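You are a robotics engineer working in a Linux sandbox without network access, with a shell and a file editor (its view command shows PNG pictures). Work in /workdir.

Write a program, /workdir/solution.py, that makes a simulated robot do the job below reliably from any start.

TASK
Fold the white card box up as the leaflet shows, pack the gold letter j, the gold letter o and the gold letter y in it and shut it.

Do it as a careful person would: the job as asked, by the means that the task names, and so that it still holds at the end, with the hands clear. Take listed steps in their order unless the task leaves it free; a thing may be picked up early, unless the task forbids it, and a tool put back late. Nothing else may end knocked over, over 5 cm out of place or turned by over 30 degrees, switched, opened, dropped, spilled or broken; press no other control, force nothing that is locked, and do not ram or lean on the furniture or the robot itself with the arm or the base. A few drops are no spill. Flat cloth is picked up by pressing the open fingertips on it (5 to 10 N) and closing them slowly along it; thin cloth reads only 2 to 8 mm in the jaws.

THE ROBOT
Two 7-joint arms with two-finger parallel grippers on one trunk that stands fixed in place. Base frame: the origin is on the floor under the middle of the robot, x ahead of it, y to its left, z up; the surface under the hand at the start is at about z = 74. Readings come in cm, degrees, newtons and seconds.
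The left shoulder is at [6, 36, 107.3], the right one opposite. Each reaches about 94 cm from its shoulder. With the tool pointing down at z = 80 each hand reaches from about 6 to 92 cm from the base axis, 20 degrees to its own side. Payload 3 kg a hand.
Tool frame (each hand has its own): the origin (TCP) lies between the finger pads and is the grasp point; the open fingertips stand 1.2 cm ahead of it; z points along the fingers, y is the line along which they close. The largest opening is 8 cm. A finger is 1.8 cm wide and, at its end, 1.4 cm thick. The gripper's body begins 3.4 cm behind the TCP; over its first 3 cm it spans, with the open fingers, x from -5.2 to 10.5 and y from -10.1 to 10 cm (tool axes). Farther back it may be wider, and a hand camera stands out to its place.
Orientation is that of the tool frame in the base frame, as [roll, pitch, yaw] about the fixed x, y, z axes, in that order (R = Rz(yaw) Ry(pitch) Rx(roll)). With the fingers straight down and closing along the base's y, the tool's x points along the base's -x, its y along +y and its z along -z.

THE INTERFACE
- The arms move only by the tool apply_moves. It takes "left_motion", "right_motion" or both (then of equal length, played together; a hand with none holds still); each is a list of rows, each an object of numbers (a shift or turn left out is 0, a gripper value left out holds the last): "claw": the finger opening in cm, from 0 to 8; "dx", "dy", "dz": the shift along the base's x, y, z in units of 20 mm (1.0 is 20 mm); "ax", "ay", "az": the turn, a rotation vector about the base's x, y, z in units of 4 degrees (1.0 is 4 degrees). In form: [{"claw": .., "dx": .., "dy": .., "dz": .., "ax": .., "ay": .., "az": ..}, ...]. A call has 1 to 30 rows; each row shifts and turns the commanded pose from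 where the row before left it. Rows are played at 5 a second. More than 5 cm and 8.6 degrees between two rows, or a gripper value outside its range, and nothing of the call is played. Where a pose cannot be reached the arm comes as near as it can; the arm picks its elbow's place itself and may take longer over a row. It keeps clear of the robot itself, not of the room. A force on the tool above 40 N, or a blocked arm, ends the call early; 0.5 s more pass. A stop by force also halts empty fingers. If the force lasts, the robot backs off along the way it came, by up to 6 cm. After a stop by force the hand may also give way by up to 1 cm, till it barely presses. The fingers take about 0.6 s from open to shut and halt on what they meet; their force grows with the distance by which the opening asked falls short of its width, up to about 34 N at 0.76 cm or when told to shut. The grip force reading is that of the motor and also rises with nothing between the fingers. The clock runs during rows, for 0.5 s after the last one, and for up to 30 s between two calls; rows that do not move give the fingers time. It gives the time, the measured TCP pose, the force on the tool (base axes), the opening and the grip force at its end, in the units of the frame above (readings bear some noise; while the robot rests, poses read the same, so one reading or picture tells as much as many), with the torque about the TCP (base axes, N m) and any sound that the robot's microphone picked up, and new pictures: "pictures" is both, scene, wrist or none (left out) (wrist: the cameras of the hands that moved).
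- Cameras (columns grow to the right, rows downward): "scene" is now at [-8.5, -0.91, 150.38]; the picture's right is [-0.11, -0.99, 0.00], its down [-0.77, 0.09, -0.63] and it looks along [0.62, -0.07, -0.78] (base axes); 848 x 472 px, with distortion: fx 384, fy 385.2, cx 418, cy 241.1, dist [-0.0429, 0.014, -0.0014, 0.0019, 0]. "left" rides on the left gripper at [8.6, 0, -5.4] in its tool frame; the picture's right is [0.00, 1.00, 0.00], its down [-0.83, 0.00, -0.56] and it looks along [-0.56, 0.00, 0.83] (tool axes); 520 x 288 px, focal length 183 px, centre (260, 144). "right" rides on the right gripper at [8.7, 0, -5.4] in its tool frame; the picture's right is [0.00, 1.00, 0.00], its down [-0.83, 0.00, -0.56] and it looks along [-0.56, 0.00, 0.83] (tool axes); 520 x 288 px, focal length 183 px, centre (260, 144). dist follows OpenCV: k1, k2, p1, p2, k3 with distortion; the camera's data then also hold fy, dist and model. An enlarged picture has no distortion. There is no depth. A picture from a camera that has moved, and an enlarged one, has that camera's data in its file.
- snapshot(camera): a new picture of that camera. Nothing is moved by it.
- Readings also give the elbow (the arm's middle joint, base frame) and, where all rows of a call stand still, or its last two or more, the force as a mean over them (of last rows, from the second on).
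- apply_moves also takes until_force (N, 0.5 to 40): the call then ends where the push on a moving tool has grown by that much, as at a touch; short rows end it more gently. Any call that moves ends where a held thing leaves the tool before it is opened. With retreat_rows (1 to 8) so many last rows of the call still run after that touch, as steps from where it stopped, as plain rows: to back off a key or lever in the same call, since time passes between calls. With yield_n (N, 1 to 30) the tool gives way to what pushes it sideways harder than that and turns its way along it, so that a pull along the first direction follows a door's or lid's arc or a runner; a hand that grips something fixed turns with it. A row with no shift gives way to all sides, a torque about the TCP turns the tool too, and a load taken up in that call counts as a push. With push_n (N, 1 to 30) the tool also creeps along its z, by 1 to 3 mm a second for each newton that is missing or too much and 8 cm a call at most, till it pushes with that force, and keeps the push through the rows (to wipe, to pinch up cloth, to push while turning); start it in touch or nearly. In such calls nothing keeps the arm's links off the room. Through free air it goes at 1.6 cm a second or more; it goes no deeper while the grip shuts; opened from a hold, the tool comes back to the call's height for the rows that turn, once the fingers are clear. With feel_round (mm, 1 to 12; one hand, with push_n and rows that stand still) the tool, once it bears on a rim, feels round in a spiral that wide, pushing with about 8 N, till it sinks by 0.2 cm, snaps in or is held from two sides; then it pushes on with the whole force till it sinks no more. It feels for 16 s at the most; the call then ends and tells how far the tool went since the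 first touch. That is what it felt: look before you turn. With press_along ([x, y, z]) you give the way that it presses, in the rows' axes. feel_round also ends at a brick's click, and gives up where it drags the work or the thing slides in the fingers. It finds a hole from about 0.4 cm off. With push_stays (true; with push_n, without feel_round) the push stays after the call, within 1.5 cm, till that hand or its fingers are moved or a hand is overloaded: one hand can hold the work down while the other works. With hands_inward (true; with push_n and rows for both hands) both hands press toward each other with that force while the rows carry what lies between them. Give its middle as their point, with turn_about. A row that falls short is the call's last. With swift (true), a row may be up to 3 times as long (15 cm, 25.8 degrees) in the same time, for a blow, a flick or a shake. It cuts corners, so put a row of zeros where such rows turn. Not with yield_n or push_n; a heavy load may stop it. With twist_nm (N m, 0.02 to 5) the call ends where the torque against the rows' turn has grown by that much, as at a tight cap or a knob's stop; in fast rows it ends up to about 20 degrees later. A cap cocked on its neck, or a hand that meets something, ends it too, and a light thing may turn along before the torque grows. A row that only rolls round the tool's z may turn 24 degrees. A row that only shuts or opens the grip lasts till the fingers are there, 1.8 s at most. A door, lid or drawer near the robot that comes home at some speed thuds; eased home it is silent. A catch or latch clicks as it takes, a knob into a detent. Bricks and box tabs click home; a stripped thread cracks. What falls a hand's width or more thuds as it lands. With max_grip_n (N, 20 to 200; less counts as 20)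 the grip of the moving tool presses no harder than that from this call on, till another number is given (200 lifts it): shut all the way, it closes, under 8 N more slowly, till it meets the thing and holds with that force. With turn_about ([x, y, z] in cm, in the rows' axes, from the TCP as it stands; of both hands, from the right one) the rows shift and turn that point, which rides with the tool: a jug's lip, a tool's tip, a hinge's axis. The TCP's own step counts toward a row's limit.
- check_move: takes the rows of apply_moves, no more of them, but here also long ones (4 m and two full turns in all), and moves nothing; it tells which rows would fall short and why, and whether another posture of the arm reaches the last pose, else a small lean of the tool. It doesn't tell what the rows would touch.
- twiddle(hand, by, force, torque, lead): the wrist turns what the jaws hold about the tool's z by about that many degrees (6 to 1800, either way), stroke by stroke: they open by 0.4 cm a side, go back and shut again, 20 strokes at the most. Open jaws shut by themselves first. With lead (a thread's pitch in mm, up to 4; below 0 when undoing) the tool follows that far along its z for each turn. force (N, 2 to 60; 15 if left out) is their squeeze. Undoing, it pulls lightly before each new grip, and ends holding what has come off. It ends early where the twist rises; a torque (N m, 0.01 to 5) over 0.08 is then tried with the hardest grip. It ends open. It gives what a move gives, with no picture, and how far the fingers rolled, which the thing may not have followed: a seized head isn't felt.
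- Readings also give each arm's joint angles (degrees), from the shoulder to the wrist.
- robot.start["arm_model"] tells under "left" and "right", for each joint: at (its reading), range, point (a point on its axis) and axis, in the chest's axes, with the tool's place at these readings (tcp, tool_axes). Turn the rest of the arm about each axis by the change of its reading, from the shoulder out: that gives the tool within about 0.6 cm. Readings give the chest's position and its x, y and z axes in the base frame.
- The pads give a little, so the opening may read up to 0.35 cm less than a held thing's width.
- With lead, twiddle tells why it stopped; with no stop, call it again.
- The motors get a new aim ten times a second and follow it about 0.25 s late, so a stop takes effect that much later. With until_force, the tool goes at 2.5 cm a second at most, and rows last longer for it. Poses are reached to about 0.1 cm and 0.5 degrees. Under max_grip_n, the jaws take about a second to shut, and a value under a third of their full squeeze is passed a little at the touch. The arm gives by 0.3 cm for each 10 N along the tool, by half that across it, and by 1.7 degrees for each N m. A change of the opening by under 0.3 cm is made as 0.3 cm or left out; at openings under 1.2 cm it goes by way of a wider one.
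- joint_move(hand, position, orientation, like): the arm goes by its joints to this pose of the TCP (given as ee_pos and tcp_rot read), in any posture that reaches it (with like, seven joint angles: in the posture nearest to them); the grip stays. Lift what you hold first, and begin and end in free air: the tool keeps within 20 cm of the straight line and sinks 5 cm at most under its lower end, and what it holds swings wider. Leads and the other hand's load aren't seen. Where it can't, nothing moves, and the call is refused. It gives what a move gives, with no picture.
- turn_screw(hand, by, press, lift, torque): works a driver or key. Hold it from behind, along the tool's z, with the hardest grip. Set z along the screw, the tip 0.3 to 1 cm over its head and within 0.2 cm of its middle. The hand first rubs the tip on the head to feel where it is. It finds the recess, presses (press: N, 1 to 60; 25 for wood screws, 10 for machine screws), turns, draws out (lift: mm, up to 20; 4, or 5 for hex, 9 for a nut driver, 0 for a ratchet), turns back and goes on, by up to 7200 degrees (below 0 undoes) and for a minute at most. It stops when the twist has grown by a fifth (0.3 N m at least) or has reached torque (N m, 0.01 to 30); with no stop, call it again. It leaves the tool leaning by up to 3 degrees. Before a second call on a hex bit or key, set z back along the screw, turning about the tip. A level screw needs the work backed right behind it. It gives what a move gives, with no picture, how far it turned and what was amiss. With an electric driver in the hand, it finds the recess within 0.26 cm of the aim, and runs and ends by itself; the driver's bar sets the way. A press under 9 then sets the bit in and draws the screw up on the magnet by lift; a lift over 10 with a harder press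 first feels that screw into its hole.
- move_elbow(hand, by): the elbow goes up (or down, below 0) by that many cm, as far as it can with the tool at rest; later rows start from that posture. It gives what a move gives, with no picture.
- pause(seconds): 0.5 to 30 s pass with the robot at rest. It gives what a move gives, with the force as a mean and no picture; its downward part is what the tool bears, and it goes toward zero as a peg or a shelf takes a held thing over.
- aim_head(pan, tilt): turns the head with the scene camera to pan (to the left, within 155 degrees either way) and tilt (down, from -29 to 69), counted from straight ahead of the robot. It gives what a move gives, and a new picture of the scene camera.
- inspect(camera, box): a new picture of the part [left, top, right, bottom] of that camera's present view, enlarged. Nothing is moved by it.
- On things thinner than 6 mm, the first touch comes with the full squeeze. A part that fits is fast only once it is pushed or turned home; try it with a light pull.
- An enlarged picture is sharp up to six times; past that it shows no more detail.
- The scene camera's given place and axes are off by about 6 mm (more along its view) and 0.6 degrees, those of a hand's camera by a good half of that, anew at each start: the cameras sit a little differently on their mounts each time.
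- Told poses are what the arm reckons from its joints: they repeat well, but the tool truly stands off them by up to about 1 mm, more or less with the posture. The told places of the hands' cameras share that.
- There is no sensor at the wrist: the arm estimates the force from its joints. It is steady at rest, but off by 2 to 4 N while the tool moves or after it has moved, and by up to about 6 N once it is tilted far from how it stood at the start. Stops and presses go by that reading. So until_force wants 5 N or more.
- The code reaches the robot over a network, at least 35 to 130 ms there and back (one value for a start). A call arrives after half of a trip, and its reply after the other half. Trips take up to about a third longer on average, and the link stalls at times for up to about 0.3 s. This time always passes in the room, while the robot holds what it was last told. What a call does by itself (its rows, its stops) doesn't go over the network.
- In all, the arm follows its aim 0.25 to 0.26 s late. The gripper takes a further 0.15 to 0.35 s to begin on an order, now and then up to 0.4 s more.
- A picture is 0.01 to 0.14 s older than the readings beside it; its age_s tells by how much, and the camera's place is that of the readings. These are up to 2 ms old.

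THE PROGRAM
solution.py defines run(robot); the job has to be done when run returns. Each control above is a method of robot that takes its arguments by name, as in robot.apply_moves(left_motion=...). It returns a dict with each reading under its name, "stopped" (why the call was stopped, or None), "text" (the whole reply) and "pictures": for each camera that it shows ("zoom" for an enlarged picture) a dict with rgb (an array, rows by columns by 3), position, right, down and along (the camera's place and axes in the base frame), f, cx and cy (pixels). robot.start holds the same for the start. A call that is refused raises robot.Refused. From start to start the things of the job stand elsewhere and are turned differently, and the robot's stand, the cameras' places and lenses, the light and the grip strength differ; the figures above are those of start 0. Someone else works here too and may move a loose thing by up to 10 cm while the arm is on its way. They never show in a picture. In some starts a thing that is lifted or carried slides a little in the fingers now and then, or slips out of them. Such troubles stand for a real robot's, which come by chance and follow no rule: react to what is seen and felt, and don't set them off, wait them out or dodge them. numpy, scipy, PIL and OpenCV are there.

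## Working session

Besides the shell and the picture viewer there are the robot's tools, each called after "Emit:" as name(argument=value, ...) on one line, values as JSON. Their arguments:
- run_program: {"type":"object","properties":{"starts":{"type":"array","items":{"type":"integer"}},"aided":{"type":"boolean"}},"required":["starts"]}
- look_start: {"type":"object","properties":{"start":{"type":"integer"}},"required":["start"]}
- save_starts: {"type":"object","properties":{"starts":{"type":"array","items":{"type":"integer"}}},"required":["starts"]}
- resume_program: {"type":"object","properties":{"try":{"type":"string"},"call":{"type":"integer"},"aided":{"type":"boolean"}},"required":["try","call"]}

Start 0 reads:
clock: 0.0
left_ee_pos: [57.05, 28.12, 105.52]
left_tcp_rot: [180.0, 0.0, 180.0]
left_contact_force: [0.0, 0.0, 0.0]
left_moment: [0.0, 0.0, 0.0]
left_finger_gap: 8.0
left_grasp_force: 0.1
left_joint angles: [4.6, -4.3, 4.2, 126.0, 0.3, 58.3, 8.6]
left_elbow: [11.79, 34.91, 139.42]
right_ee_pos: [49.24, -16.28, 107.62]
right_tcp_rot: [180.0, 0.1, 180.0]
right_contact_force: [0.0, 0.0, 0.0]
right_moment: [0.0, 0.0, 0.0]
right_finger_gap: 8.0
right_grasp_force: 0.0
right_joint angles: [16.7, -12.7, 7.4, 131.9, 1.9, 60.6, 23.0]
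right_elbow: [6.72, -34.69, 139.91]
chest position: [-0.01, 0.01, 107.32]
chest axes: [[1.0, 0.0004, 0.0], [-0.0004, 1.0, 0.0], [0.0, 0.0, 1.0]]
head pan, tilt: [-6.6, 51.2]
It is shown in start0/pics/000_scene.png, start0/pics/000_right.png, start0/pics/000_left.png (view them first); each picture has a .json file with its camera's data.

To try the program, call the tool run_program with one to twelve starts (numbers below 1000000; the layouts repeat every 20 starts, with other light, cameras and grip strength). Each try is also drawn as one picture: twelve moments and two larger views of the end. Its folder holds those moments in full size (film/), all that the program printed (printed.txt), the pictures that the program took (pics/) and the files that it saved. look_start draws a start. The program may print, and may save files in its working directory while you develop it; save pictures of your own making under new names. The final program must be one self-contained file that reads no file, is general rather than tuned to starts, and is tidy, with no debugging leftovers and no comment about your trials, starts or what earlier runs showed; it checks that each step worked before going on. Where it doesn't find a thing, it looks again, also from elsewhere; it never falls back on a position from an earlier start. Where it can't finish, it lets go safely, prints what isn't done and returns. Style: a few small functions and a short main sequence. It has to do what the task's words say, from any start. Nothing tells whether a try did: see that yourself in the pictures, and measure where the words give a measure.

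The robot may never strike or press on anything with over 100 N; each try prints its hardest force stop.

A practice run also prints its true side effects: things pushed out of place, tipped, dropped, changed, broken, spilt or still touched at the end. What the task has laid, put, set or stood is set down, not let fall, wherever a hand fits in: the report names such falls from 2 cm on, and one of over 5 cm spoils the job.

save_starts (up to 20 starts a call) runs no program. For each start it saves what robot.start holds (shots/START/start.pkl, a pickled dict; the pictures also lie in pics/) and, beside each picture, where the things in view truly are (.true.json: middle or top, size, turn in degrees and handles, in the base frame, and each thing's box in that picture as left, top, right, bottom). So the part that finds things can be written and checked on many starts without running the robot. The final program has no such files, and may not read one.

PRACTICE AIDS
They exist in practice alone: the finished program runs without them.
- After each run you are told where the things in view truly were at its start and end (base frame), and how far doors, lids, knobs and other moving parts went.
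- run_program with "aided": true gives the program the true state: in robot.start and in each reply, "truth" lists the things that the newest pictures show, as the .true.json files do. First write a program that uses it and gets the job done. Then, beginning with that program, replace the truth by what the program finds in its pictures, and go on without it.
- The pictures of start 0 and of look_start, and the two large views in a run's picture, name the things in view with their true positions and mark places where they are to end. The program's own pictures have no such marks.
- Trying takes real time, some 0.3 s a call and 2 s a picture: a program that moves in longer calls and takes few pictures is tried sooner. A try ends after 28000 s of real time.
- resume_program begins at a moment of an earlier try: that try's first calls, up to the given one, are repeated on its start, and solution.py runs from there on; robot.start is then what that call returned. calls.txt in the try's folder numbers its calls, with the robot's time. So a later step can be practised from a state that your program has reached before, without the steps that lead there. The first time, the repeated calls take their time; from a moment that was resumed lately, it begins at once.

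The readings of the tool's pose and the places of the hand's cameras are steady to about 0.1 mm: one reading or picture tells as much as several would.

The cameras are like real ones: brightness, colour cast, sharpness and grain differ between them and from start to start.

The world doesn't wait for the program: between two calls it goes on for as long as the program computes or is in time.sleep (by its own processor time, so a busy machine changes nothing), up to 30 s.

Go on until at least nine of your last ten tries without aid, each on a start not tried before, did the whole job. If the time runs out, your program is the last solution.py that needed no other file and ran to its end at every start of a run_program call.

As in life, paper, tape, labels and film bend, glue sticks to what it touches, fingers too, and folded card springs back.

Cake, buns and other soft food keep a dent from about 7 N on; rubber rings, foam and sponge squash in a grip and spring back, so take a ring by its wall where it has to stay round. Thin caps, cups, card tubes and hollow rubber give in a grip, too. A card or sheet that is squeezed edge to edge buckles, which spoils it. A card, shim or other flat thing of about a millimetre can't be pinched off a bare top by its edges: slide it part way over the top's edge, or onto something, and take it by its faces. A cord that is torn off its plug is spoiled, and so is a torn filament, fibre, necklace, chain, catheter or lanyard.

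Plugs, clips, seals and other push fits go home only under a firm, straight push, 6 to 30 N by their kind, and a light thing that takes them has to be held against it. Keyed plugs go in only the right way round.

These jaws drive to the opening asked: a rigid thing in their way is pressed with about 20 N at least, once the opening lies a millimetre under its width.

```bash
cd /workdir; ls -laR . | head -50; cat start0/pics/*.json
```

```text
.:
total 16
drwxr-xr-x  4 agent agent 4096 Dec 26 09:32 .
drwxr-xr-x 22 root  root  4096 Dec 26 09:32 ..
drwxr-xr-x  2 agent agent 4096 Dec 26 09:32 pics
drwxr-xr-x  3 agent agent 4096 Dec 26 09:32 start0

./pics:
total 8
drwxr-xr-x 2 agent agent 4096 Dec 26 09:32 .
drwxr-xr-x 4 agent agent 4096 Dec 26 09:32 ..

./start0:
total 12
drwxr-xr-x 3 agent agent 4096 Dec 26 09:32 .
drwxr-xr-x 4 agent agent 4096 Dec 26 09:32 ..
drwxr-xr-x 2 agent agent 4096 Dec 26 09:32 pics

./start0/pics:
total 988
drwxr-xr-x 2 agent agent   4096 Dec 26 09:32 .
drwxr-xr-x 3 agent agent   4096 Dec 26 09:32 ..
-rw-r--r-- 1 agent agent    192 Jan  1  1970 000_left.json
-rw-r--r-- 1 agent agent 235608 Jan  1  1970 000_left.png
-rw-r--r-- 1 agent agent    192 Jan  1  1970 000_right.json
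-rw-r--r-- 1 agent agent 246703 Jan  1  1970 000_right.png
-rw-r--r-- 1 agent agent    273 Jan  1  1970 000_scene.json
-rw-r--r-- 1 agent agent 499876 Jan  1  1970 000_scene.png
{"position": [48.43, 28.1, 110.92], "right": [-0.0018, 1.0, 0.0013], "down": [0.8268, 0.0007, 0.5625], "along": [0.5625, 0.0021, -0.8268], "f": 182.8, "cx": 260.0, "cy": 144.0, "age_s": 0.051}{"position": [40.63, -16.24, 112.96], "right": [-0.002, 1.0, 0.0019], "down": [0.8256, 0.0006, 0.5643], "along": [0.5643, 0.0027, -0.8256], "f": 182.8, "cx": 260.0, "cy": 144.0, "age_s": 0.03}{"position": [-8.5, -0.91, 150.38], "right": [-0.1138, -0.9935, 0.0], "down": [-0.7748, 0.0887, -0.626], "along": [0.6219, -0.0712, -0.7799], "f": 384.0, "cx": 418.0, "cy": 241.1, "fy": 385.2, "dist": [-0.0429, 0.014, -0.0014, 0.0019, 0], "model": "radial", "age_s": 0.036}
```

View /workdir/start0/pics/000_scene.png

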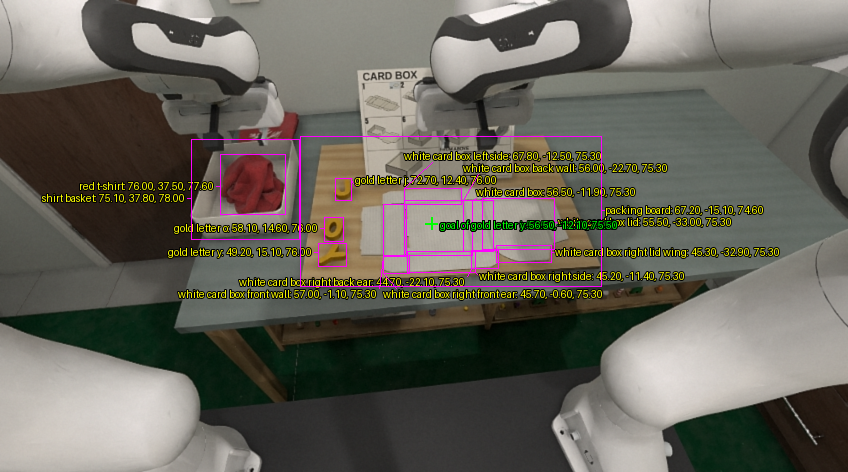

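View /workdir/start0/pics/000_left.png

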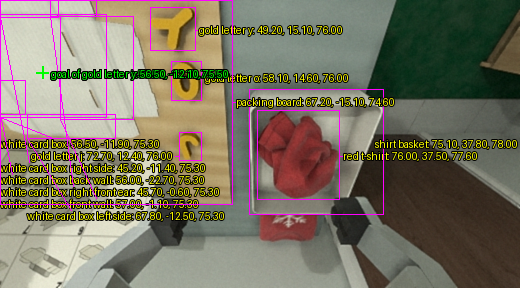

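View /workdir/start0/pics/000_right.png

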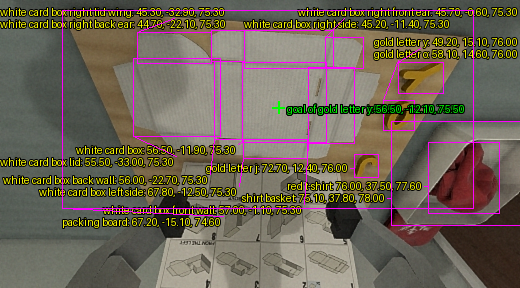

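Emit:
save_starts(starts=[0,1,2,3,4,5,6,7,8,9,10,11,12,13,14,15,16,17,18,19])

```text
shots/0: start.pkl, pics/000_scene.true.json, pics/000_right.true.json, pics/000_left.true.json
shots/1: start.pkl, pics/000_scene.true.json, pics/000_right.true.json, pics/000_left.true.json
shots/2: start.pkl, pics/000_scene.true.json, pics/000_right.true.json, pics/000_left.true.json
shots/3: start.pkl, pics/000_scene.true.json, pics/000_right.true.json, pics/000_left.true.json
shots/4: start.pkl, pics/000_scene.true.json, pics/000_right.true.json, pics/000_left.true.json
shots/5: start.pkl, pics/000_scene.true.json, pics/000_right.true.json, pics/000_left.true.json
shots/6: start.pkl, pics/000_scene.true.json, pics/000_right.true.json, pics/000_left.true.json
shots/7: start.pkl, pics/000_scene.true.json, pics/000_right.true.json, pics/000_left.true.json
shots/8: start.pkl, pics/000_scene.true.json, pics/000_right.true.json, pics/000_left.true.json
shots/9: start.pkl, pics/000_scene.true.json, pics/000_right.true.json, pics/000_left.true.json
shots/10: start.pkl, pics/000_scene.true.json, pics/000_right.true.json, pics/000_left.true.json
shots/11: start.pkl, pics/000_scene.true.json, pics/000_right.true.json, pics/000_left.true.json
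shots/12: start.pkl, pics/000_scene.true.json, pics/000_right.true.json, pics/000_left.true.json
shots/13: start.pkl, pics/000_scene.true.json, pics/000_right.true.json, pics/000_left.true.json
shots/14: start.pkl, pics/000_scene.true.json, pics/000_right.true.json, pics/000_left.true.json
shots/15: start.pkl, pics/000_scene.true.json, pics/000_right.true.json, pics/000_left.true.json
shots/16: start.pkl, pics/000_scene.true.json, pics/000_right.true.json, pics/000_left.true.json
shots/17: start.pkl, pics/000_scene.true.json, pics/000_right.true.json, pics/000_left.true.json
shots/18: start.pkl, pics/000_scene.true.json, pics/000_right.true.json, pics/000_left.true.json
shots/19: start.pkl, pics/000_scene.true.json, pics/000_right.true.json, pics/000_left.true.json
```

```bash
cd /workdir; ls; ls shots/0 shots/0/pics; cat shots/0/pics/*scene*.true.json; nproc; free -g; python3 -c "import cv2,scipy,numpy;print(cv2.__version__,scipy.__version__,numpy.__version__)"; python3 --version; pip list 2>/dev/null
```

```text
pics
shots
start0
shots/0:
pics
start.pkl

shots/0/pics:
000_left.json
000_left.png
000_left.true.json
000_right.json
000_right.png
000_right.true.json
000_scene.json
000_scene.png
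000_scene.true.json
{"time_s": 0.0, "things": [{"name": "white card box", "centre": [56.5, -11.9, 75.3], "size": [17.3, 16.3, 0.3], "yaw": 177.0, "tilt": 0, "foot_top_z": [75.2, 75.5], "box": [404, 200, 472, 255]}, {"name": "gold letter j", "centre": [72.7, 12.4, 76.0], "size": [4.5, 6.6, 1.6], "yaw": -86.0, "tilt": 0, "foot_top_z": [75.2, 76.8], "box": [335, 178, 351, 200]}, {"name": "white card box inside", "top": [56.5, -12.1, 75.5], "size": [14.6, 12.6], "yaw": 177.0}, {"name": "gold letter o", "centre": [58.1, 14.6, 76.0], "size": [4.8, 6.5, 1.6], "yaw": -97.0, "tilt": 0, "foot_top_z": [75.2, 76.8], "box": [324, 217, 343, 241]}, {"name": "gold letter y", "centre": [49.2, 15.1, 76.0], "size": [4.8, 6.6, 1.6], "yaw": -148.0, "tilt": 0, "foot_top_z": [75.2, 76.8], "box": [318, 243, 346, 266]}, {"name": "white card box right side", "centre": [45.2, -11.4, 75.3], "moves": "turns", "axis": [0.05, 1.0, 0.0], "pivot": [47.9, -11.5, 75.3], "now": -0.0, "shut_open": [90.0, 0.0], "box": [407, 251, 475, 272]}, {"name": "white card box right back ear", "centre": [44.7, -22.1, 75.3], "handles": [[45.0, -24.4, 75.3]], "moves": "turns", "axis": [-1.0, 0.05, 0.0], "pivot": [44.8, -19.2, 75.3], "now": 0.0, "shut_open": [90.0, 0.0], "box": [471, 250, 498, 268]}, {"name": "white card box back wall", "centre": [56.0, -22.7, 75.3], "moves": "turns", "axis": [-1.0, 0.05, 0.0], "pivot": [56.1, -20.1, 75.3], "now": -0.0, "shut_open": [90.0, 0.0], "box": [463, 200, 493, 251]}, {"name": "red t-shirt", "centre": [76.0, 37.5, 77.6], "corners": [[64.2, 32.8, 75.2], [72.5, 27.6, 74.6], [86.0, 44.6, 74.8], [81.1, 47.7, 74.8]], "top_z": 85.5, "own_corners": [[75.6, 45.4, 74.5], [76.4, 38.2, 74.5], [66.2, 32.6, 74.5], [83.7, 43.0, 74.5]], "lies_open": 0.2, "neck": [73.7, 29.1, 74.9], "box": [220, 154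, 285, 214]}, {"name": "shirt basket", "centre": [75.1, 37.8, 78.0], "size": [30.0, 23.0, 8.0], "yaw": -180.0, "tilt": 0, "foot_top_z": [74.0, 82.0], "box": [191, 139, 299, 239]}, {"name": "white card box right front ear", "centre": [45.7, -0.6, 75.3], "handles": [[46.3, 1.6, 75.3]], "moves": "turns", "axis": [1.0, -0.05, 0.0], "pivot": [45.5, -3.6, 75.3], "now": -0.0, "shut_open": [90.0, 0.0], "box": [383, 255, 409, 273]}, {"name": "white card box right lid wing", "centre": [45.3, -32.9, 75.3], "handles": [[43.5, -34.0, 75.3]], "moves": "turns", "axis": [0.05, 1.0, 0.0], "pivot": [47.3, -32.6, 75.3], "now": 0.0, "shut_open": [90.0, 0.0], "box": [496, 245, 551, 262]}, {"name": "white card box front wall", "centre": [57.0, -1.1, 75.3], "moves": "turns", "axis": [1.0, -0.05, 0.0], "pivot": [56.9, -3.8, 75.3], "now": -0.0, "shut_open": [90.0, 0.0], "box": [383, 204, 406, 256]}, {"name": "white card box lid", "centre": [55.5, -33.0, 75.3], "moves": "turns", "axis": [-1.0, 0.05, 0.0], "pivot": [55.9, -25.4, 75.3], "now": 0.0, "shut_open": [90.0, 0.0], "box": [482, 198, 554, 249]}, {"name": "white card box left side", "centre": [67.8, -12.5, 75.3], "moves": "turns", "axis": [-0.05, -1.0, 0.0], "pivot": [65.2, -12.3, 75.3], "now": -0.0, "shut_open": [90.0, 0.0], "box": [404, 188, 461, 204]}, {"name": "packing board", "centre": [67.2, -15.1, 74.6], "size": [72.0, 52.0, 1.2], "yaw": -93.0, "tilt": 0, "foot_top_z": [74.0, 75.2], "box": [300, 136, 601, 286]}]}2
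               total        used        free      shared  buff/cache   available
Mem:               3           0           3           0           0           3
Swap:              0           0           0
4.12.0 1.16.1 2.3.5
Python 3.13.15
```

```bash
cd /workdir; cat > /tmp/a.py <<'E'
import json,pickle
for s in range(20):
    T={}
    for c in ['scene','left','right']:
        for t in json.load(open(f'shots/{s}/pics/000_{c}.true.json'))['things']: T[t['name']]=t
    print('---',s)
    for n,t in T.items():
        if 'moves' in t: continue
        print('  ',n,t.get('centre',t.get('top')),t.get('size'),t.get('yaw'))
d=pickle.load(open('shots/0/start.pkl','rb'))
for k,v in d.items():
    if k!='pictures': print(k,v)
E
python3 /tmp/a.py
```

```text
--- 0
   white card box [56.5, -11.9, 75.3] [17.3, 16.3, 0.3] 177.0
   gold letter j [72.7, 12.4, 76.0] [4.5, 6.6, 1.6] -86.0
   white card box inside [56.5, -12.1, 75.5] [14.6, 12.6] 177.0
   gold letter o [58.1, 14.6, 76.0] [4.8, 6.5, 1.6] -97.0
   gold letter y [49.2, 15.1, 76.0] [4.8, 6.6, 1.6] -148.0
   red t-shirt [76.0, 37.5, 77.6] None None
   shirt basket [75.1, 37.8, 78.0] [30.0, 23.0, 8.0] -180.0
   packing board [67.2, -15.1, 74.6] [72.0, 52.0, 1.2] -93.0
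--- 1
   white card box [53.7, -10.5, 75.3] [17.3, 16.3, 0.3] -176.0
   gold letter j [69.0, 21.5, 76.0] [4.5, 6.6, 1.6] 82.0
   white card box inside [53.8, -10.6, 75.5] [14.6, 12.6] -176.0
   gold letter o [57.5, 19.0, 76.0] [4.8, 6.5, 1.6] -94.0
   gold letter y [48.4, 21.0, 76.0] [4.8, 6.6, 1.6] -3.0
   box leaflet [83.4, -10.4, 88.5] [42.0, 19.3, 26.5] -90.0
   packing board [67.8, -10.2, 74.6] [72.0, 52.0, 1.2] -90.0
--- 2
   white card box [56.1, -15.8, 75.3] [17.3, 16.3, 0.3] -175.0
   gold letter j [67.2, 11.3, 76.0] [4.5, 6.6, 1.6] 5.0
   white card box inside [56.1, -15.9, 75.5] [14.6, 12.6] -175.0
   gold letter o [52.8, 12.1, 76.0] [4.8, 6.5, 1.6] -71.0
   gold letter y [39.8, 11.5, 76.0] [4.8, 6.6, 1.6] -34.0
   box leaflet [82.7, -16.1, 88.5] [42.0, 19.3, 26.5] -85.0
   packing board [67.0, -17.5, 74.6] [72.0, 52.0, 1.2] -85.0
--- 3
   white card box [62.8, -24.3, 75.3] [17.3, 16.3, 0.3] -176.0
   gold letter j [74.5, 3.3, 76.0] [4.5, 6.6, 1.6] -164.0
   white card box inside [62.8, -24.5, 75.5] [14.6, 12.6] -176.0
   gold letter o [82.1, 9.2, 76.0] [4.8, 6.5, 1.6] -3.0
   gold letter y [52.4, 8.1, 76.0] [4.8, 6.6, 1.6] 74.0
--- 4
   white card box [57.3, -2.0, 75.3] [17.3, 16.3, 0.3] 179.0
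   gold letter j [68.7, 28.4, 76.0] [4.5, 6.6, 1.6] -104.0
   white card box inside [57.3, -2.1, 75.5] [14.6, 12.6] 179.0
   gold letter o [56.3, 26.6, 76.0] [4.8, 6.5, 1.6] -87.0
   gold letter y [65.5, 20.5, 76.0] [4.8, 6.6, 1.6] 82.0
   box leaflet [83.7, -4.9, 88.5] [42.0, 19.3, 26.5] -91.0
   packing board [68.0, -4.7, 74.6] [72.0, 52.0, 1.2] -91.0
--- 5
   white card box [53.5, -14.7, 75.3] [17.3, 16.3, 0.3] 180.0
   gold letter j [71.7, 13.8, 76.0] [4.5, 6.6, 1.6] 172.0
   white card box inside [53.5, -14.9, 75.5] [14.6, 12.6] 180.0
   gold letter o [53.9, 11.8, 76.0] [4.8, 6.5, 1.6] -94.0
   gold letter y [43.8, 10.8, 76.0] [4.8, 6.6, 1.6] 97.0
   packing board [64.2, -17.5, 74.6] [72.0, 52.0, 1.2] -90.0
   box leaflet [79.9, -17.6, 88.5] [42.0, 19.3, 26.5] -90.0
--- 6
   white card box [44.9, -10.7, 75.3] [17.3, 16.3, 0.3] 176.0
   gold letter j [61.5, 16.8, 76.0] [4.5, 6.6, 1.6] -103.0
   white card box inside [44.9, -10.9, 75.5] [14.6, 12.6] 176.0
   gold letter o [46.4, 19.4, 76.0] [4.8, 6.5, 1.6] 61.0
   gold letter y [36.9, 17.2, 76.0] [4.8, 6.6, 1.6] -87.0
   box leaflet [71.2, -15.0, 88.5] [42.0, 19.3, 26.5] -94.0
   packing board [55.5, -14.1, 74.6] [72.0, 52.0, 1.2] -94.0
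   red t-shirt [66.0, 42.5, 77.6] None None
   shirt basket [65.1, 42.8, 78.0] [30.0, 23.0, 8.0] 180.0
--- 7
   white card box [53.1, -7.3, 75.3] [17.3, 16.3, 0.3] -180.0
   gold letter j [71.1, 23.0, 76.0] [4.5, 6.6, 1.6] 23.0
   white card box inside [53.1, -7.5, 75.5] [14.6, 12.6] -180.0
   gold letter o [60.6, 16.5, 76.0] [4.8, 6.5, 1.6] -51.0
   gold letter y [39.5, 17.7, 76.0] [4.8, 6.6, 1.6] -178.0
   packing board [63.9, -10.0, 74.6] [72.0, 52.0, 1.2] -90.0
--- 8
   white card box [60.2, -9.3, 75.3] [17.3, 16.3, 0.3] -178.0
   gold letter j [78.1, 20.3, 76.0] [4.5, 6.6, 1.6] -164.0
   white card box inside [60.2, -9.5, 75.5] [14.6, 12.6] -178.0
   gold letter o [59.6, 17.2, 76.0] [4.8, 6.5, 1.6] -92.0
   gold letter y [70.4, 16.5, 76.0] [4.8, 6.6, 1.6] 7.0
   packing board [71.0, -11.6, 74.6] [72.0, 52.0, 1.2] -88.0
   box leaflet [86.7, -11.1, 88.5] [42.0, 19.3, 26.5] -88.0
--- 9
   white card box [51.1, -10.6, 75.3] [17.3, 16.3, 0.3] 175.0
   gold letter j [61.5, 24.3, 76.0] [4.5, 6.6, 1.6] -28.0
   white card box inside [51.1, -10.8, 75.5] [14.6, 12.6] 175.0
   gold letter o [49.4, 24.5, 76.0] [4.8, 6.5, 1.6] -91.0
   gold letter y [36.7, 22.4, 76.0] [4.8, 6.6, 1.6] 98.0
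   packing board [61.5, -4.1, 74.6] [72.0, 52.0, 1.2] -87.0
   box leaflet [77.1, -3.2, 88.5] [42.0, 19.3, 26.5] -87.0
--- 10
   white card box [68.0, -19.8, 75.3] [17.3, 16.3, 0.3] -174.0
   gold letter j [82.9, 12.5, 76.0] [4.5, 6.6, 1.6] -110.0
   white card box inside [68.0, -19.9, 75.5] [14.6, 12.6] -174.0
   gold letter o [67.8, 4.3, 76.0] [4.8, 6.5, 1.6] 161.0
   gold letter y [51.9, 0.1, 76.0] [4.8, 6.6, 1.6] -76.0
   packing board [79.0, -21.3, 74.6] [72.0, 52.0, 1.2] -84.0
--- 11
   white card box [54.5, -9.1, 75.3] [17.3, 16.3, 0.3] -176.0
   gold letter j [65.1, 21.3, 76.0] [4.5, 6.6, 1.6] -134.0
   white card box inside [54.5, -9.2, 75.5] [14.6, 12.6] -176.0
   gold letter o [51.9, 18.8, 76.0] [4.8, 6.5, 1.6] 61.0
   gold letter y [39.6, 16.2, 76.0] [4.8, 6.6, 1.6] -136.0
   red t-shirt [71.0, 42.5, 77.6] None None
   shirt basket [70.1, 42.8, 78.0] [30.0, 23.0, 8.0] 180.0
--- 12
   white card box [43.1, -17.3, 75.3] [17.3, 16.3, 0.3] -180.0
   gold letter j [62.0, 9.6, 76.0] [4.5, 6.6, 1.6] -70.0
   white card box inside [43.1, -17.5, 75.5] [14.6, 12.6] -180.0
   gold letter o [52.8, 8.9, 76.0] [4.8, 6.5, 1.6] -25.0
   gold letter y [32.3, 12.4, 76.0] [4.8, 6.6, 1.6] 42.0
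   red t-shirt [66.0, 32.5, 77.6] None None
   shirt basket [65.1, 32.8, 78.0] [30.0, 23.0, 8.0] -180.0
   box leaflet [69.6, -20.0, 88.5] [42.0, 19.3, 26.5] -90.0
   packing board [53.9, -20.0, 74.6] [72.0, 52.0, 1.2] -90.0
--- 13
   white card box [61.3, -21.1, 75.3] [17.3, 16.3, 0.3] 177.0
   gold letter j [77.6, 2.7, 76.0] [4.5, 6.6, 1.6] -60.0
   white card box inside [61.2, -21.2, 75.5] [14.6, 12.6] 177.0
   gold letter o [62.0, 2.2, 76.0] [4.8, 6.5, 1.6] -30.0
   gold letter y [49.9, 2.1, 76.0] [4.8, 6.6, 1.6] 151.0
   red t-shirt [81.0, 27.5, 77.6] None None
   shirt basket [80.1, 27.8, 78.0] [30.0, 23.0, 8.0] -180.0
--- 14
   white card box [52.7, -5.0, 75.3] [17.3, 16.3, 0.3] 180.0
   gold letter j [63.6, 19.4, 76.0] [4.5, 6.6, 1.6] 2.0
   white card box inside [52.7, -5.2, 75.5] [14.6, 12.6] 180.0
   gold letter o [48.3, 22.3, 76.0] [4.8, 6.5, 1.6] -177.0
   gold letter y [71.3, 24.2, 76.0] [4.8, 6.6, 1.6] 177.0
   red t-shirt [76.0, 47.5, 77.6] None None
   shirt basket [75.1, 47.8, 78.0] [30.0, 23.0, 8.0] -180.0
   box leaflet [79.2, -7.8, 88.5] [42.0, 19.3, 26.5] -90.0
   packing board [63.5, -7.8, 74.6] [72.0, 52.0, 1.2] -90.0
--- 15
   white card box [47.0, -5.7, 75.3] [17.3, 16.3, 0.3] 174.0
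   gold letter j [60.8, 18.8, 76.0] [4.5, 6.6, 1.6] -147.0
   white card box inside [47.0, -5.9, 75.5] [14.6, 12.6] 174.0
   gold letter o [49.7, 17.6, 76.0] [4.8, 6.5, 1.6] -141.0
   gold letter y [38.1, 22.5, 76.0] [4.8, 6.6, 1.6] 47.0
   box leaflet [73.1, -10.9, 88.5] [42.0, 19.3, 26.5] -96.0
   packing board [57.5, -9.4, 74.6] [72.0, 52.0, 1.2] -96.0
   red t-shirt [66.0, 42.5, 77.6] None None
   shirt basket [65.1, 42.8, 78.0] [30.0, 23.0, 8.0] 180.0
--- 16
   white card box [67.6, -10.0, 75.3] [17.3, 16.3, 0.3] 180.0
   gold letter j [79.8, 16.3, 76.0] [4.5, 6.6, 1.6] -40.0
   white card box inside [67.6, -10.2, 75.5] [14.6, 12.6] 180.0
   gold letter o [70.6, 13.9, 76.0] [4.8, 6.5, 1.6] -45.0
   gold letter y [54.7, 11.4, 76.0] [4.8, 6.6, 1.6] -55.0
   packing board [78.4, -12.7, 74.6] [72.0, 52.0, 1.2] -90.0
--- 17
   white card box [58.6, -14.7, 75.3] [17.3, 16.3, 0.3] -179.0
   gold letter j [76.6, 9.9, 76.0] [4.5, 6.6, 1.6] 142.0
   white card box inside [58.6, -14.9, 75.5] [14.6, 12.6] -179.0
   gold letter o [64.4, 10.3, 76.0] [4.8, 6.5, 1.6] -59.0
   gold letter y [54.2, 9.5, 76.0] [4.8, 6.6, 1.6] 116.0
   packing board [69.4, -17.2, 74.6] [72.0, 52.0, 1.2] -89.0
   red t-shirt [81.0, 32.5, 77.6] None None
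--- 18
   white card box [48.3, -16.4, 75.3] [17.3, 16.3, 0.3] -177.0
   gold letter j [67.4, 15.5, 76.0] [4.5, 6.6, 1.6] 178.0
   white card box inside [48.3, -16.6, 75.5] [14.6, 12.6] -177.0
   gold letter o [59.4, 8.5, 76.0] [4.8, 6.5, 1.6] 80.0
   gold letter y [36.2, 3.8, 76.0] [4.8, 6.6, 1.6] -52.0
   box leaflet [75.9, -13.4, 88.5] [42.0, 19.3, 26.5] -88.0
   packing board [60.3, -14.1, 74.6] [72.0, 52.0, 1.2] -88.0
   red t-shirt [71.0, 37.5, 77.6] None None
--- 19
   white card box [56.1, -10.0, 75.3] [17.3, 16.3, 0.3] -177.0
   gold letter j [68.1, 19.1, 76.0] [4.5, 6.6, 1.6] 115.0
   white card box inside [56.1, -10.1, 75.5] [14.6, 12.6] -177.0
   gold letter o [56.8, 18.8, 76.0] [4.8, 6.5, 1.6] 25.0
   gold letter y [48.4, 17.7, 76.0] [4.8, 6.6, 1.6] -143.0
   packing board [67.1, -12.0, 74.6] [72.0, 52.0, 1.2] -87.0
   box leaflet [82.7, -11.0, 88.5] [42.0, 19.3, 26.5] -87.0
stopped None
text clock: 0.0
left_ee_pos: [57.05, 28.12, 105.52]
left_tcp_rot: [180.0, 0.0, 180.0]
left_contact_force: [0.0, 0.0, 0.0]
left_moment: [0.0, 0.0, 0.0]
left_finger_gap: 8.0
left_grasp_force: 0.1
left_joint angles: [4.6, -4.3, 4.2, 126.0, 0.3, 58.3, 8.6]
left_elbow: [11.79, 34.91, 139.42]
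right_ee_pos: [49.24, -16.28, 107.62]
right_tcp_rot: [180.0, 0.1, 180.0]
right_contact_force: [0.0, 0.0, 0.0]
right_moment: [0.0, 0.0, 0.0]
right_finger_gap: 8.0
right_grasp_force: 0.0
right_joint angles: [16.7, -12.7, 7.4, 131.9, 1.9, 60.6, 23.0]
right_elbow: [6.72, -34.69, 139.91]
chest position: [-0.01, 0.01, 107.32]
chest axes: [[1.0, 0.0004, 0.0], [-0.0004, 1.0, 0.0], [0.0, 0.0, 1.0]]
head pan, tilt: [-6.6, 51.2]
clock 0.0
left_ee_pos [57.05, 28.12, 105.52]
left_tcp_rot [180.0, 0.0, 180.0]
left_contact_force [0.0, 0.0, 0.0]
left_moment [0.0, 0.0, 0.0]
left_finger_gap 8.0
left_grasp_force 0.1
left_joint angles [4.6, -4.3, 4.2, 126.0, 0.3, 58.3, 8.6]
left_elbow [11.79, 34.91, 139.42]
right_ee_pos [49.24, -16.28, 107.62]
right_tcp_rot [180.0, 0.1, 180.0]
right_contact_force [0.0, 0.0, 0.0]
right_moment [0.0, 0.0, 0.0]
right_finger_gap 8.0
right_grasp_force 0.0
right_joint angles [16.7, -12.7, 7.4, 131.9, 1.9, 60.6, 23.0]
right_elbow [6.72, -34.69, 139.91]
chest position [-0.01, 0.01, 107.32]
chest axes [[1.0, 0.0004, 0.0], [-0.0004, 1.0, 0.0], [0.0, 0.0, 1.0]]
head pan, tilt [-6.6, 51.2]
arm_model {'left': {'at': [4.59, -4.25, 4.16, 125.98, 0.35, 58.3, 8.57], 'range': [[-164.0, 164.0], [-99.0, 99.0], [-164.0, 164.0], [6.0, 174.0], [-164.0, 164.0], [-33.0, 179.0], [-209.0, 119.0]], 'point': [[6.0, 36.0, 0.0], [6.0, 36.0, 0.0], [3.66, 36.19, 31.51], [11.79, 34.93, 32.12], [48.37, 29.38, 18.94], [48.37, 29.38, 18.94], [57.07, 28.08, 8.24]], 'axis': [[0.0, 0.0, -1.0], [0.08, 0.9968, 0.0], [0.0739, -0.0059, -0.9972], [0.152, 0.9884, 0.0054], [-0.841, 0.1265, 0.526], [0.1488, 0.9889, 0.0002], [0.0006, -0.0003, 1.0]], 'slides': [False, False, False, False, False, False, False], 'tcp': [57.06, 28.08, -1.76], 'tool_axes': [[-1.0, -0.0002, 0.0006], [-0.0002, 1.0, 0.0003], [-0.0006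, 0.0003, -1.0]]}, 'right': {'at': [16.72, -12.68, 7.42, 131.95, 1.87, 60.55, 23.02], 'range': [[-164.0, 164.0], [-99.0, 99.0], [-164.0, 164.0], [6.0, 174.0], [-164.0, 164.0], [-33.0, 179.0], [-209.0, 119.0]], 'point': [[6.0, -36.0, 0.0], [6.0, -36.0, 0.0], [-0.64, -38.0, 30.83], [6.7, -34.68, 32.63], [41.11, -19.75, 20.99], [41.11, -19.75, 20.99], [49.22, -16.3, 10.3]], 'axis': [[0.0, 0.0, 1.0], [-0.2877, 0.9577, 0.0], [-0.2102, -0.0631, 0.9756], [-0.4059, 0.9135, -0.0283], [0.802, 0.3411, -0.4903], [-0.3914, 0.9202, 0.0001], [0.0014, 0.0007, -1.0]], 'slides': [False, False, False, False, False, False, False], 'tcp': [49.24, -16.29, 0.3], 'tool_axes': [[-1.0, -0.0003, -0.0014], [-0.0003, 1.0, 0.0007], [0.0014, 0.0007, -1.0]]}}
```

```bash
cd /workdir; cat > /tmp/b.py <<'E'
import cv2,numpy as np
for g in range(2):
    ims=[cv2.imread(f'shots/{s}/pics/000_scene.png')[40:340,150:750] for s in range(g*10,g*10+10)]
    for i,im in enumerate(ims): cv2.putText(im,str(g*10+i),(5,25),0,0.8,(0,255,255),2)
    ims+= [np.zeros_like(ims[0])]*2
    cv2.imwrite(f'/tmp/m{g}.png',np.vstack([np.hstack(ims[i*3:i*3+3]) for i in range(4)]))
E
python3 /tmp/b.py
```

```text
(no output)
```

View /tmp/m0.png

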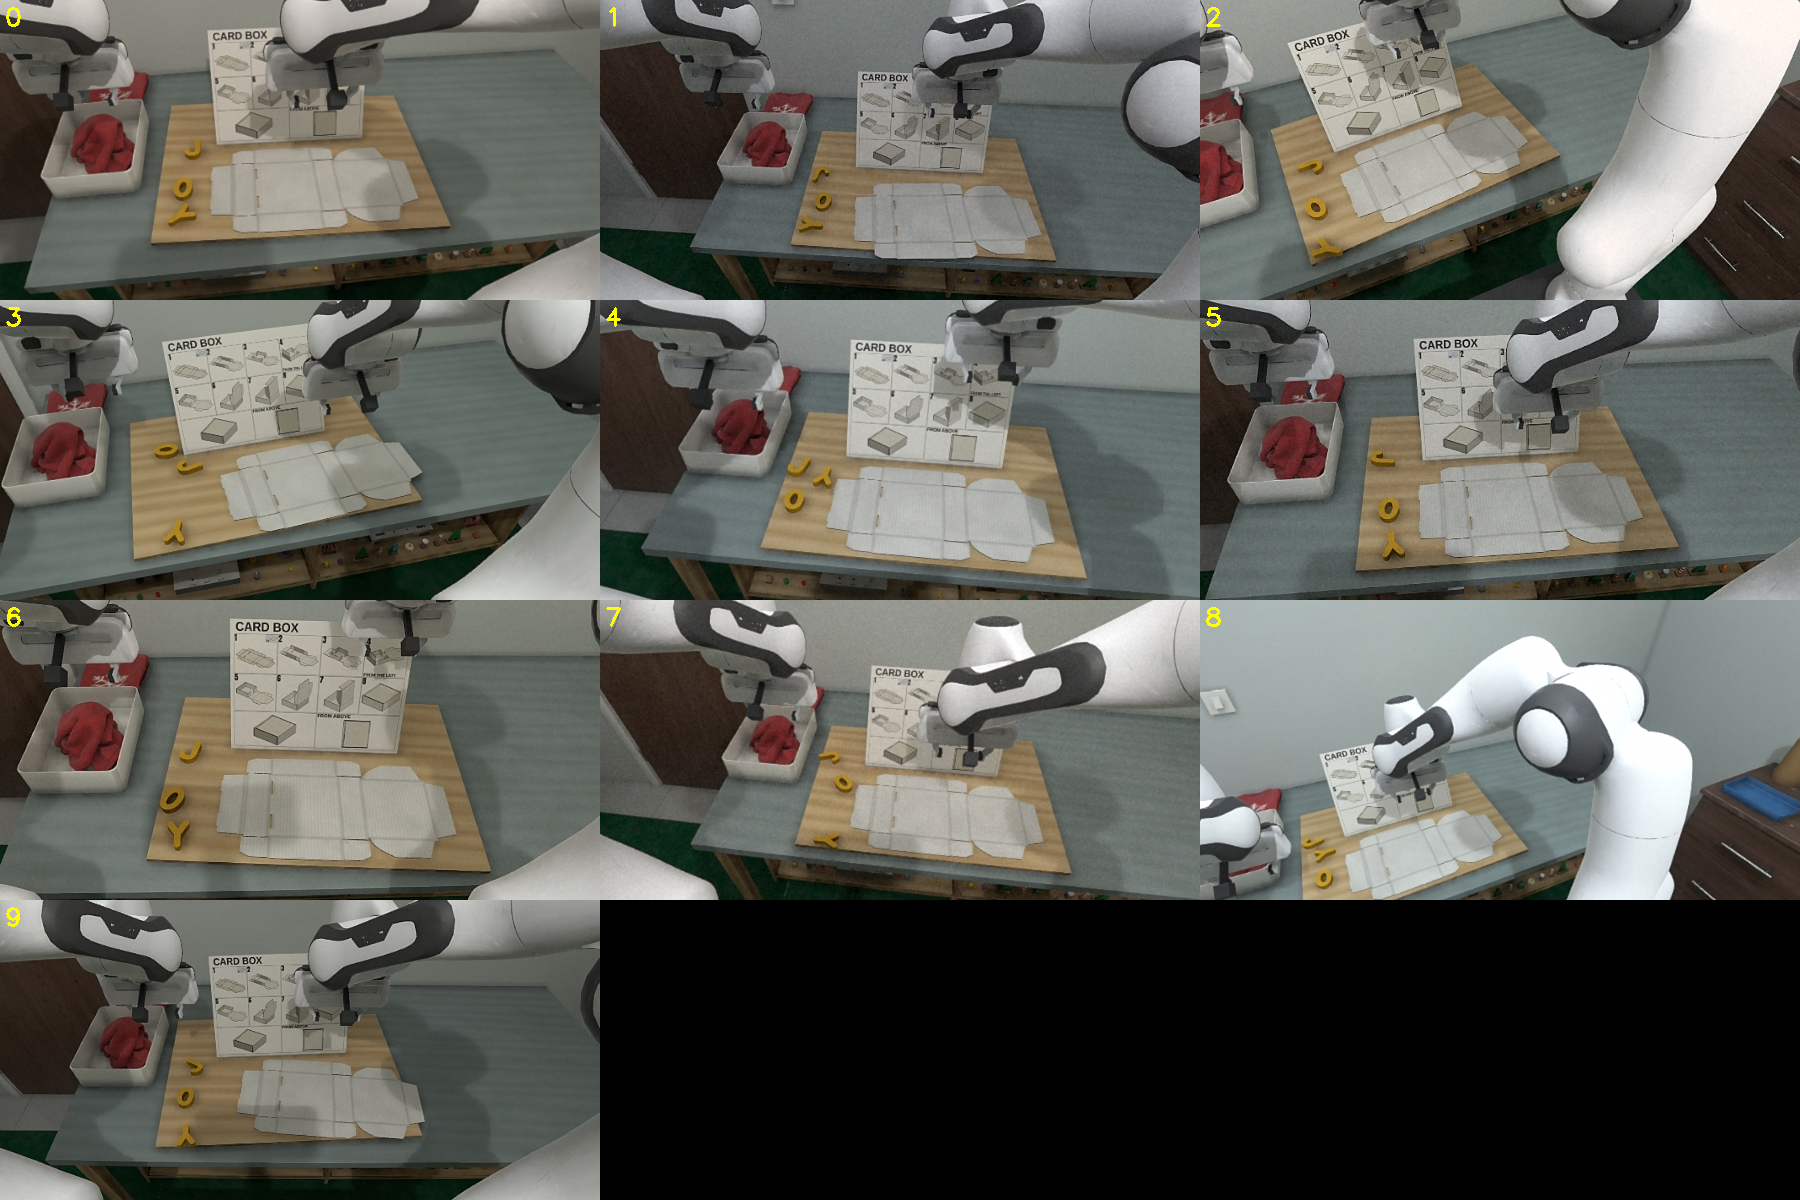

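View /tmp/m1.png

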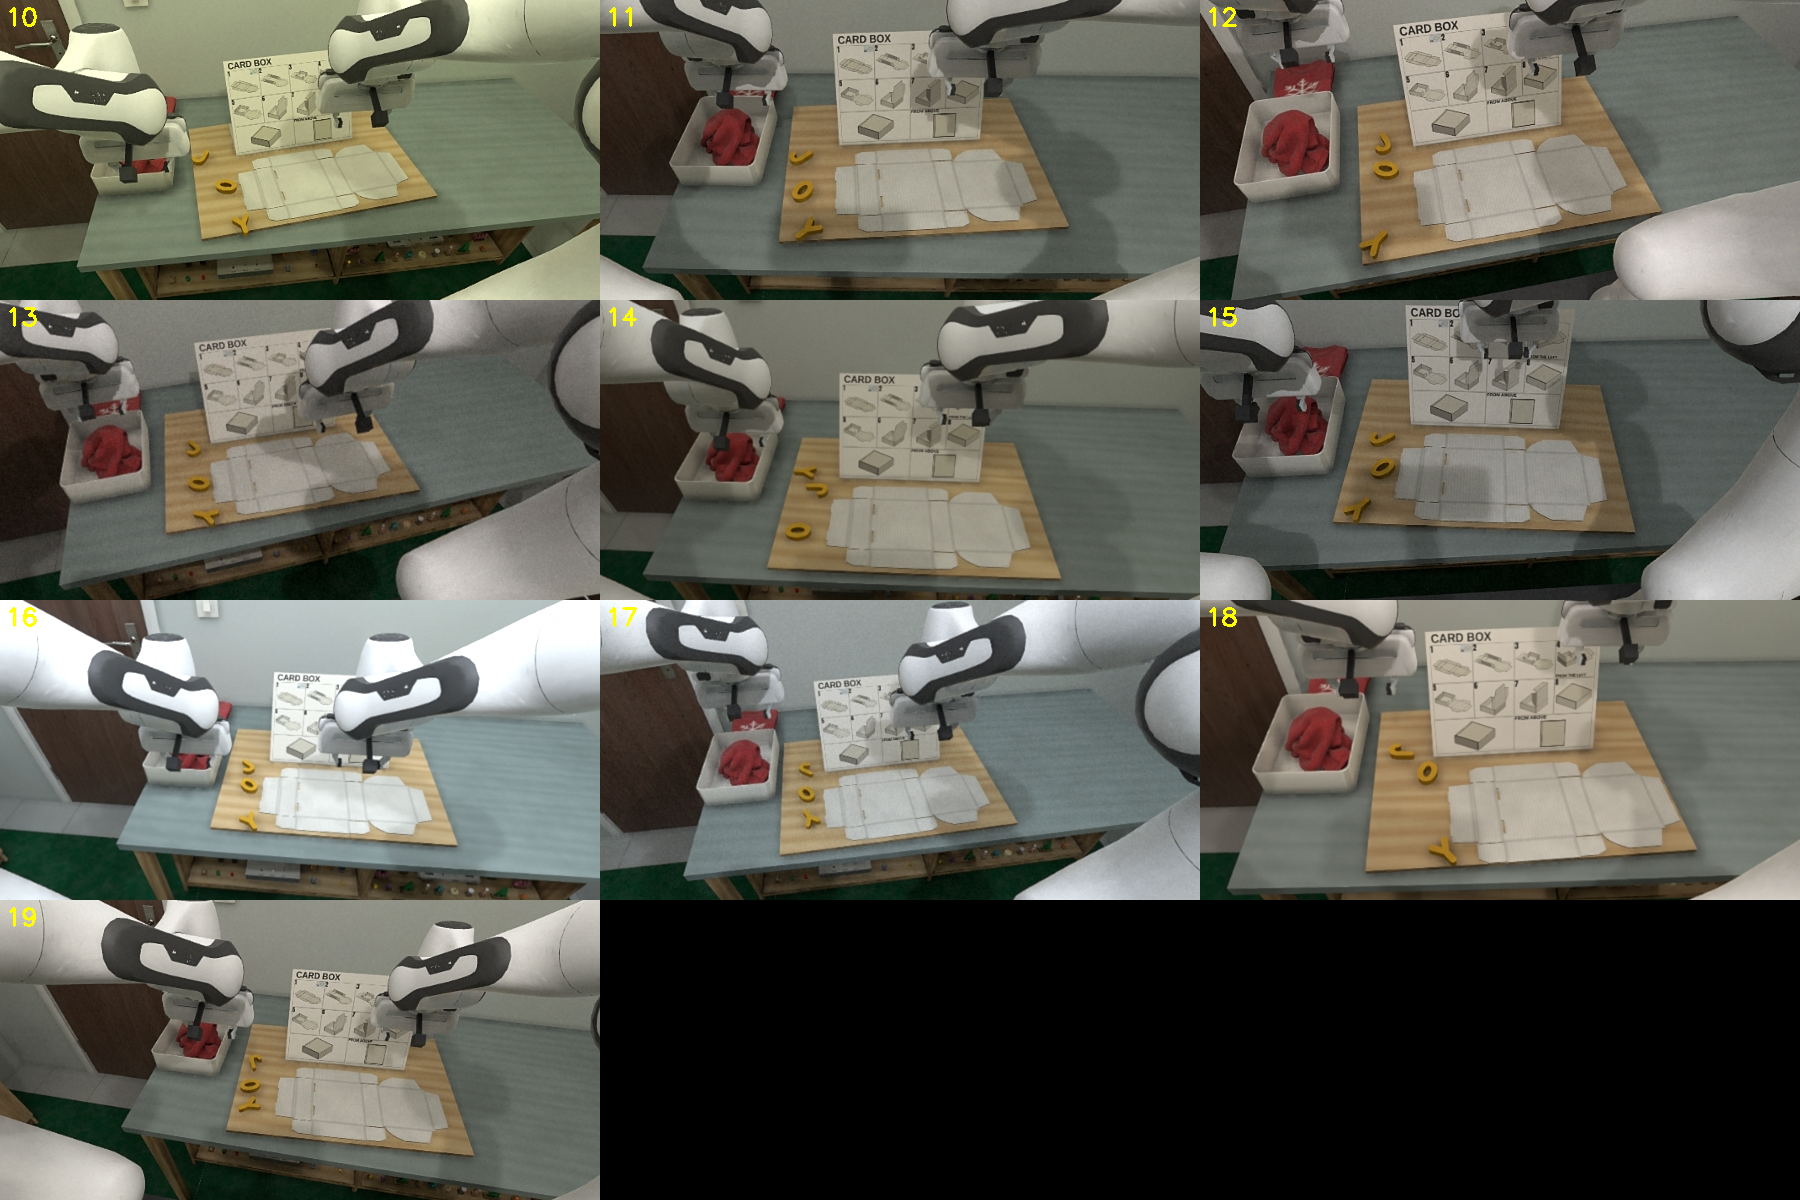

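```bash
cd /workdir; cat > solution.py <<'E'
import numpy as np, cv2, json
def run(robot):
    print(json.dumps(robot.start.get('truth'),indent=0)[:100])
    r=robot.apply_moves(right_motion=[{"dy":-2,"dx":-0.5}]*8, left_motion=[{"dy":1,"dx":-0.5}]*8, pictures="scene")
    print(r['text'])
    for b in ([375,50,570,195],[378,65,475,115],[470,65,567,115],[378,110,475,160],[470,110,567,160],[378,145,567,195],[360,185,620,310],[360,190,490,305],[490,190,620,305]):
        r=robot.inspect(camera="scene",box=b)
        print(r['text'], r['pictures']['zoom']['rgb'].shape)
    print(json.dumps(r.get('truth')))
    print(dir(robot))
E
```

```text
(no output)
```

Emit:
run_program(starts=[6], aided=true)

```text
start 6: the program ran to its end; ended at 3 s after 10 calls; force stops 0; side effects: none; picture: runs/002_start6/film.png
truly, at the start (base frame, cm): white card box middle [44.9, -10.7, 75.3], turned 176.0 degrees; gold letter j middle [61.5, 16.8, 76.0], turned -103.0 degrees; white card box inside top [44.9, -10.9, 75.5], turned 176.0 degrees; gold letter o middle [46.4, 19.4, 76.0], turned 61.0 degrees; gold letter y middle [36.9, 17.2, 76.0], turned -87.0 degrees; box leaflet middle [71.2, -15.0, 88.5], turned -94.0 degrees; white card box left back ear middle [55.5, -22.2, 75.3], turned to 0.0 degrees (shut 90.0, open 0.0); white card box left lid wing middle [53.8, -32.8, 75.3], turned to 0.0 degrees (shut 90.0, open 0.0); packing board middle [55.5, -14.1, 74.6], turned -94.0 degrees; white card box left side middle [56.2, -11.4, 75.3], turned to -0.0 degrees (shut 90.0, open 0.0); white card box back wall middle [44.2, -21.5, 75.3], turned to -0.0 degrees (shut 90.0, open 0.0); white card box lid middle [43.6, -31.8, 75.3], turned to 0.0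 degrees (shut 90.0, open 0.0); red t-shirt middle [66.0, 42.5, 77.6], its own corners (two of the hem, then the upper outer ends) [[65.6, 50.4, 74.5], [66.4, 43.2, 74.5], [56.2, 37.6, 74.5], [73.7, 48.0, 74.5]], the middle of its top edge [63.7, 34.1, 74.9], 20% lying open; shirt basket middle [65.1, 42.8, 78.0], turned 180.0 degrees; white card box lid flap middle [43.0, -41.6, 75.3], turned to 0.0 degrees (shut 90.0, open 0.0); white card box left front ear middle [56.8, -0.7, 75.3], turned to -0.0 degrees (shut 90.0, open 0.0)
truly, at the end (base frame, cm): white card box middle [44.9, -10.7, 75.3], turned 176.0 degrees; gold letter j middle [61.5, 16.8, 76.0], turned -103.0 degrees; white card box inside top [44.9, -10.9, 75.5], turned 176.0 degrees; gold letter o middle [46.4, 19.4, 76.0], turned 61.0 degrees; gold letter y middle [36.9, 17.2, 76.0], turned -87.0 degrees; white card box lid flap middle [43.0, -41.6, 75.3], turned to 0.0 degrees (shut 90.0, open 0.0); red t-shirt middle [66.0, 42.5, 77.6], its own corners (two of the hem, then the upper outer ends) [[65.6, 50.4, 74.5], [66.4, 43.2, 74.5], [56.2, 37.6, 74.5], [73.7, 48.0, 74.5]], the middle of its top edge [63.7, 34.1, 74.9], 20% lying open; shirt basket middle [65.1, 42.8, 78.0], turned 180.0 degrees; white card box left lid wing middle [53.8, -32.8, 75.3], turned to 0.0 degrees (shut 90.0, open 0.0); white card box lid middle [43.6, -31.8, 75.3], turned to 0.0 degrees (shut 90.0, open 0.0); white card box right lid wing middle [33.3, -31.5, 75.3], turned to 0.0 degrees (shut 90.0, open 0.0)
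truly, parts that move: white card box left back ear turns from 90 (shut) to 0 (open) degrees: 0 at the start, 0 to 0 on the way, 0 at the end; white card box left lid wing turns from 90 (shut) to 0 (open) degrees: 0 at the start, 0 to 0 on the way, 0 at the end; white card box left side turns from 90 (shut) to 0 (open) degrees: -0 at the start, -0 to -0 on the way, -0 at the end; white card box back wall turns from 90 (shut) to 0 (open) degrees: -0 at the start, -0 to -0 on the way, -0 at the end; white card box lid turns from 90 (shut) to 0 (open) degrees: 0 at the start, 0 to 0 on the way, 0 at the end; white card box lid flap turns from 90 (shut) to 0 (open) degrees: 0 at the start, 0 to 0 on the way, 0 at the end; white card box left front ear turns from 90 (shut) to 0 (open) degrees: -0 at the start, -0 to -0 on the way, -0 at the end; white card box right lid wing turns from 90 (shut) to 0 (open) degrees: 0 at the start, 0 to 0 on the way, 0 at the end
, 3)
4.14 times; it has an f, cx and cy of its own (475, 848, 3)
4.11 times; it has an f, cx and cy of its own (475, 848, 3)
[{"name": "white card box", "centre": [44.9, -10.7, 75.3], "size": [17.3, 16.3, 0.3], "yaw": 176.0, "tilt": 0, "foot_top_z": [75.2, 75.5]}, {"name": "gold letter j", "centre": [61.5, 16.8, 76.0], "size": [4.5, 6.6, 1.6], "yaw": -103.0, "tilt": 0, "foot_top_z": [75.2, 76.8]}, {"name": "white card box inside", "top": [44.9, -10.9, 75.5], "size": [14.6, 12.6], "yaw": 176.0}, {"name": "gold letter o", "centre": [46.4, 19.4, 76.0], "size": [4.8, 6.5, 1.6], "yaw": 61.0, "tilt": 0, "foot_top_z": [75.2, 76.8]}, {"name": "gold letter y", "centre": [36.9, 17.2, 76.0], "size": [4.8, 6.6, 1.6], "yaw": -87.0, "tilt": 0, "foot_top_z": [75.2, 76.8]}, {"name": "white card box lid flap", "centre": [43.0, -41.6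, 75.3], "handles": [[42.9, -43.1, 75.3]], "moves": "turns", "axis": [-1.0, 0.06, 0.0], "pivot": [43.1, -39.4, 75.3], "now": 0.0, "shut_open": [90.0, 0.0]}, {"name": "red t-shirt", "centre": [66.0, 42.5, 77.6], "corners": [[54.3, 37.7, 75.2], [62.5, 32.5, 74.6], [76.0, 49.6, 74.8], [71.1, 52.6, 74.8]], "top_z": 85.5, "own_corners": [[65.6, 50.4, 74.5], [66.4, 43.2, 74.5], [56.2, 37.6, 74.5], [73.7, 48.0, 74.5]], "lies_open": 0.2, "neck": [63.7, 34.1, 74.9]}, {"name": "shirt basket", "centre": [65.1, 42.8, 78.0], "size": [30.0, 23.0, 8.0], "yaw": 180.0, "tilt": 0, "foot_top_z": [74.0, 82.0]}, {"name": "white card box left lid wing", "centre": [53.8, -32.8, 75.3], "handles": [[55.4, -34.1, 75.3]], "moves": "turns", "axis": [-0.06, -1.0, 0.0], "pivot": [51.8, -32.3, 75.3], "now": 0.0, "shut_open": [90.0, 0.0]}, {"name": "white card box lid", "centre": [43.6, -31.8, 75.3], "moves": "turns", "axis": [-1.0, 0.06, 0.0], "pivot": [44.1, -24.2, 75.3], "now": 0.0, "shut_open": [90.0, 0.0]}, {"name": "white card box right lid wing", "centre": [33.3, -31.5, 75.3], "handles": [[31.6, -32.7, 75.3]], "moves": "turns", "axis": [0.06, 1.0, 0.0], "pivot": [35.4, -31.3, 75.3], "now": 0.0, "shut_open": [90.0, 0.0]}]
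['Refused', '__class__', '__delattr__', '__dict__', '__dir__', '__doc__', '__eq__', '__firstlineno__', '__format__', '__ge__', '__getattr__', '__getattribute__', '__getstate__', '__gt__', '__hash__', '__init__', '__init_subclass__', '__le__', '__lt__', '__module__', '__ne__', '__new__', '__reduce__', '__reduce_ex__', '__repr__', '__setattr__', '__sizeof__', '__static_attributes__', '__str__', '__subclasshook__', '__weakref__', '_answer', '_n', 'start']
```

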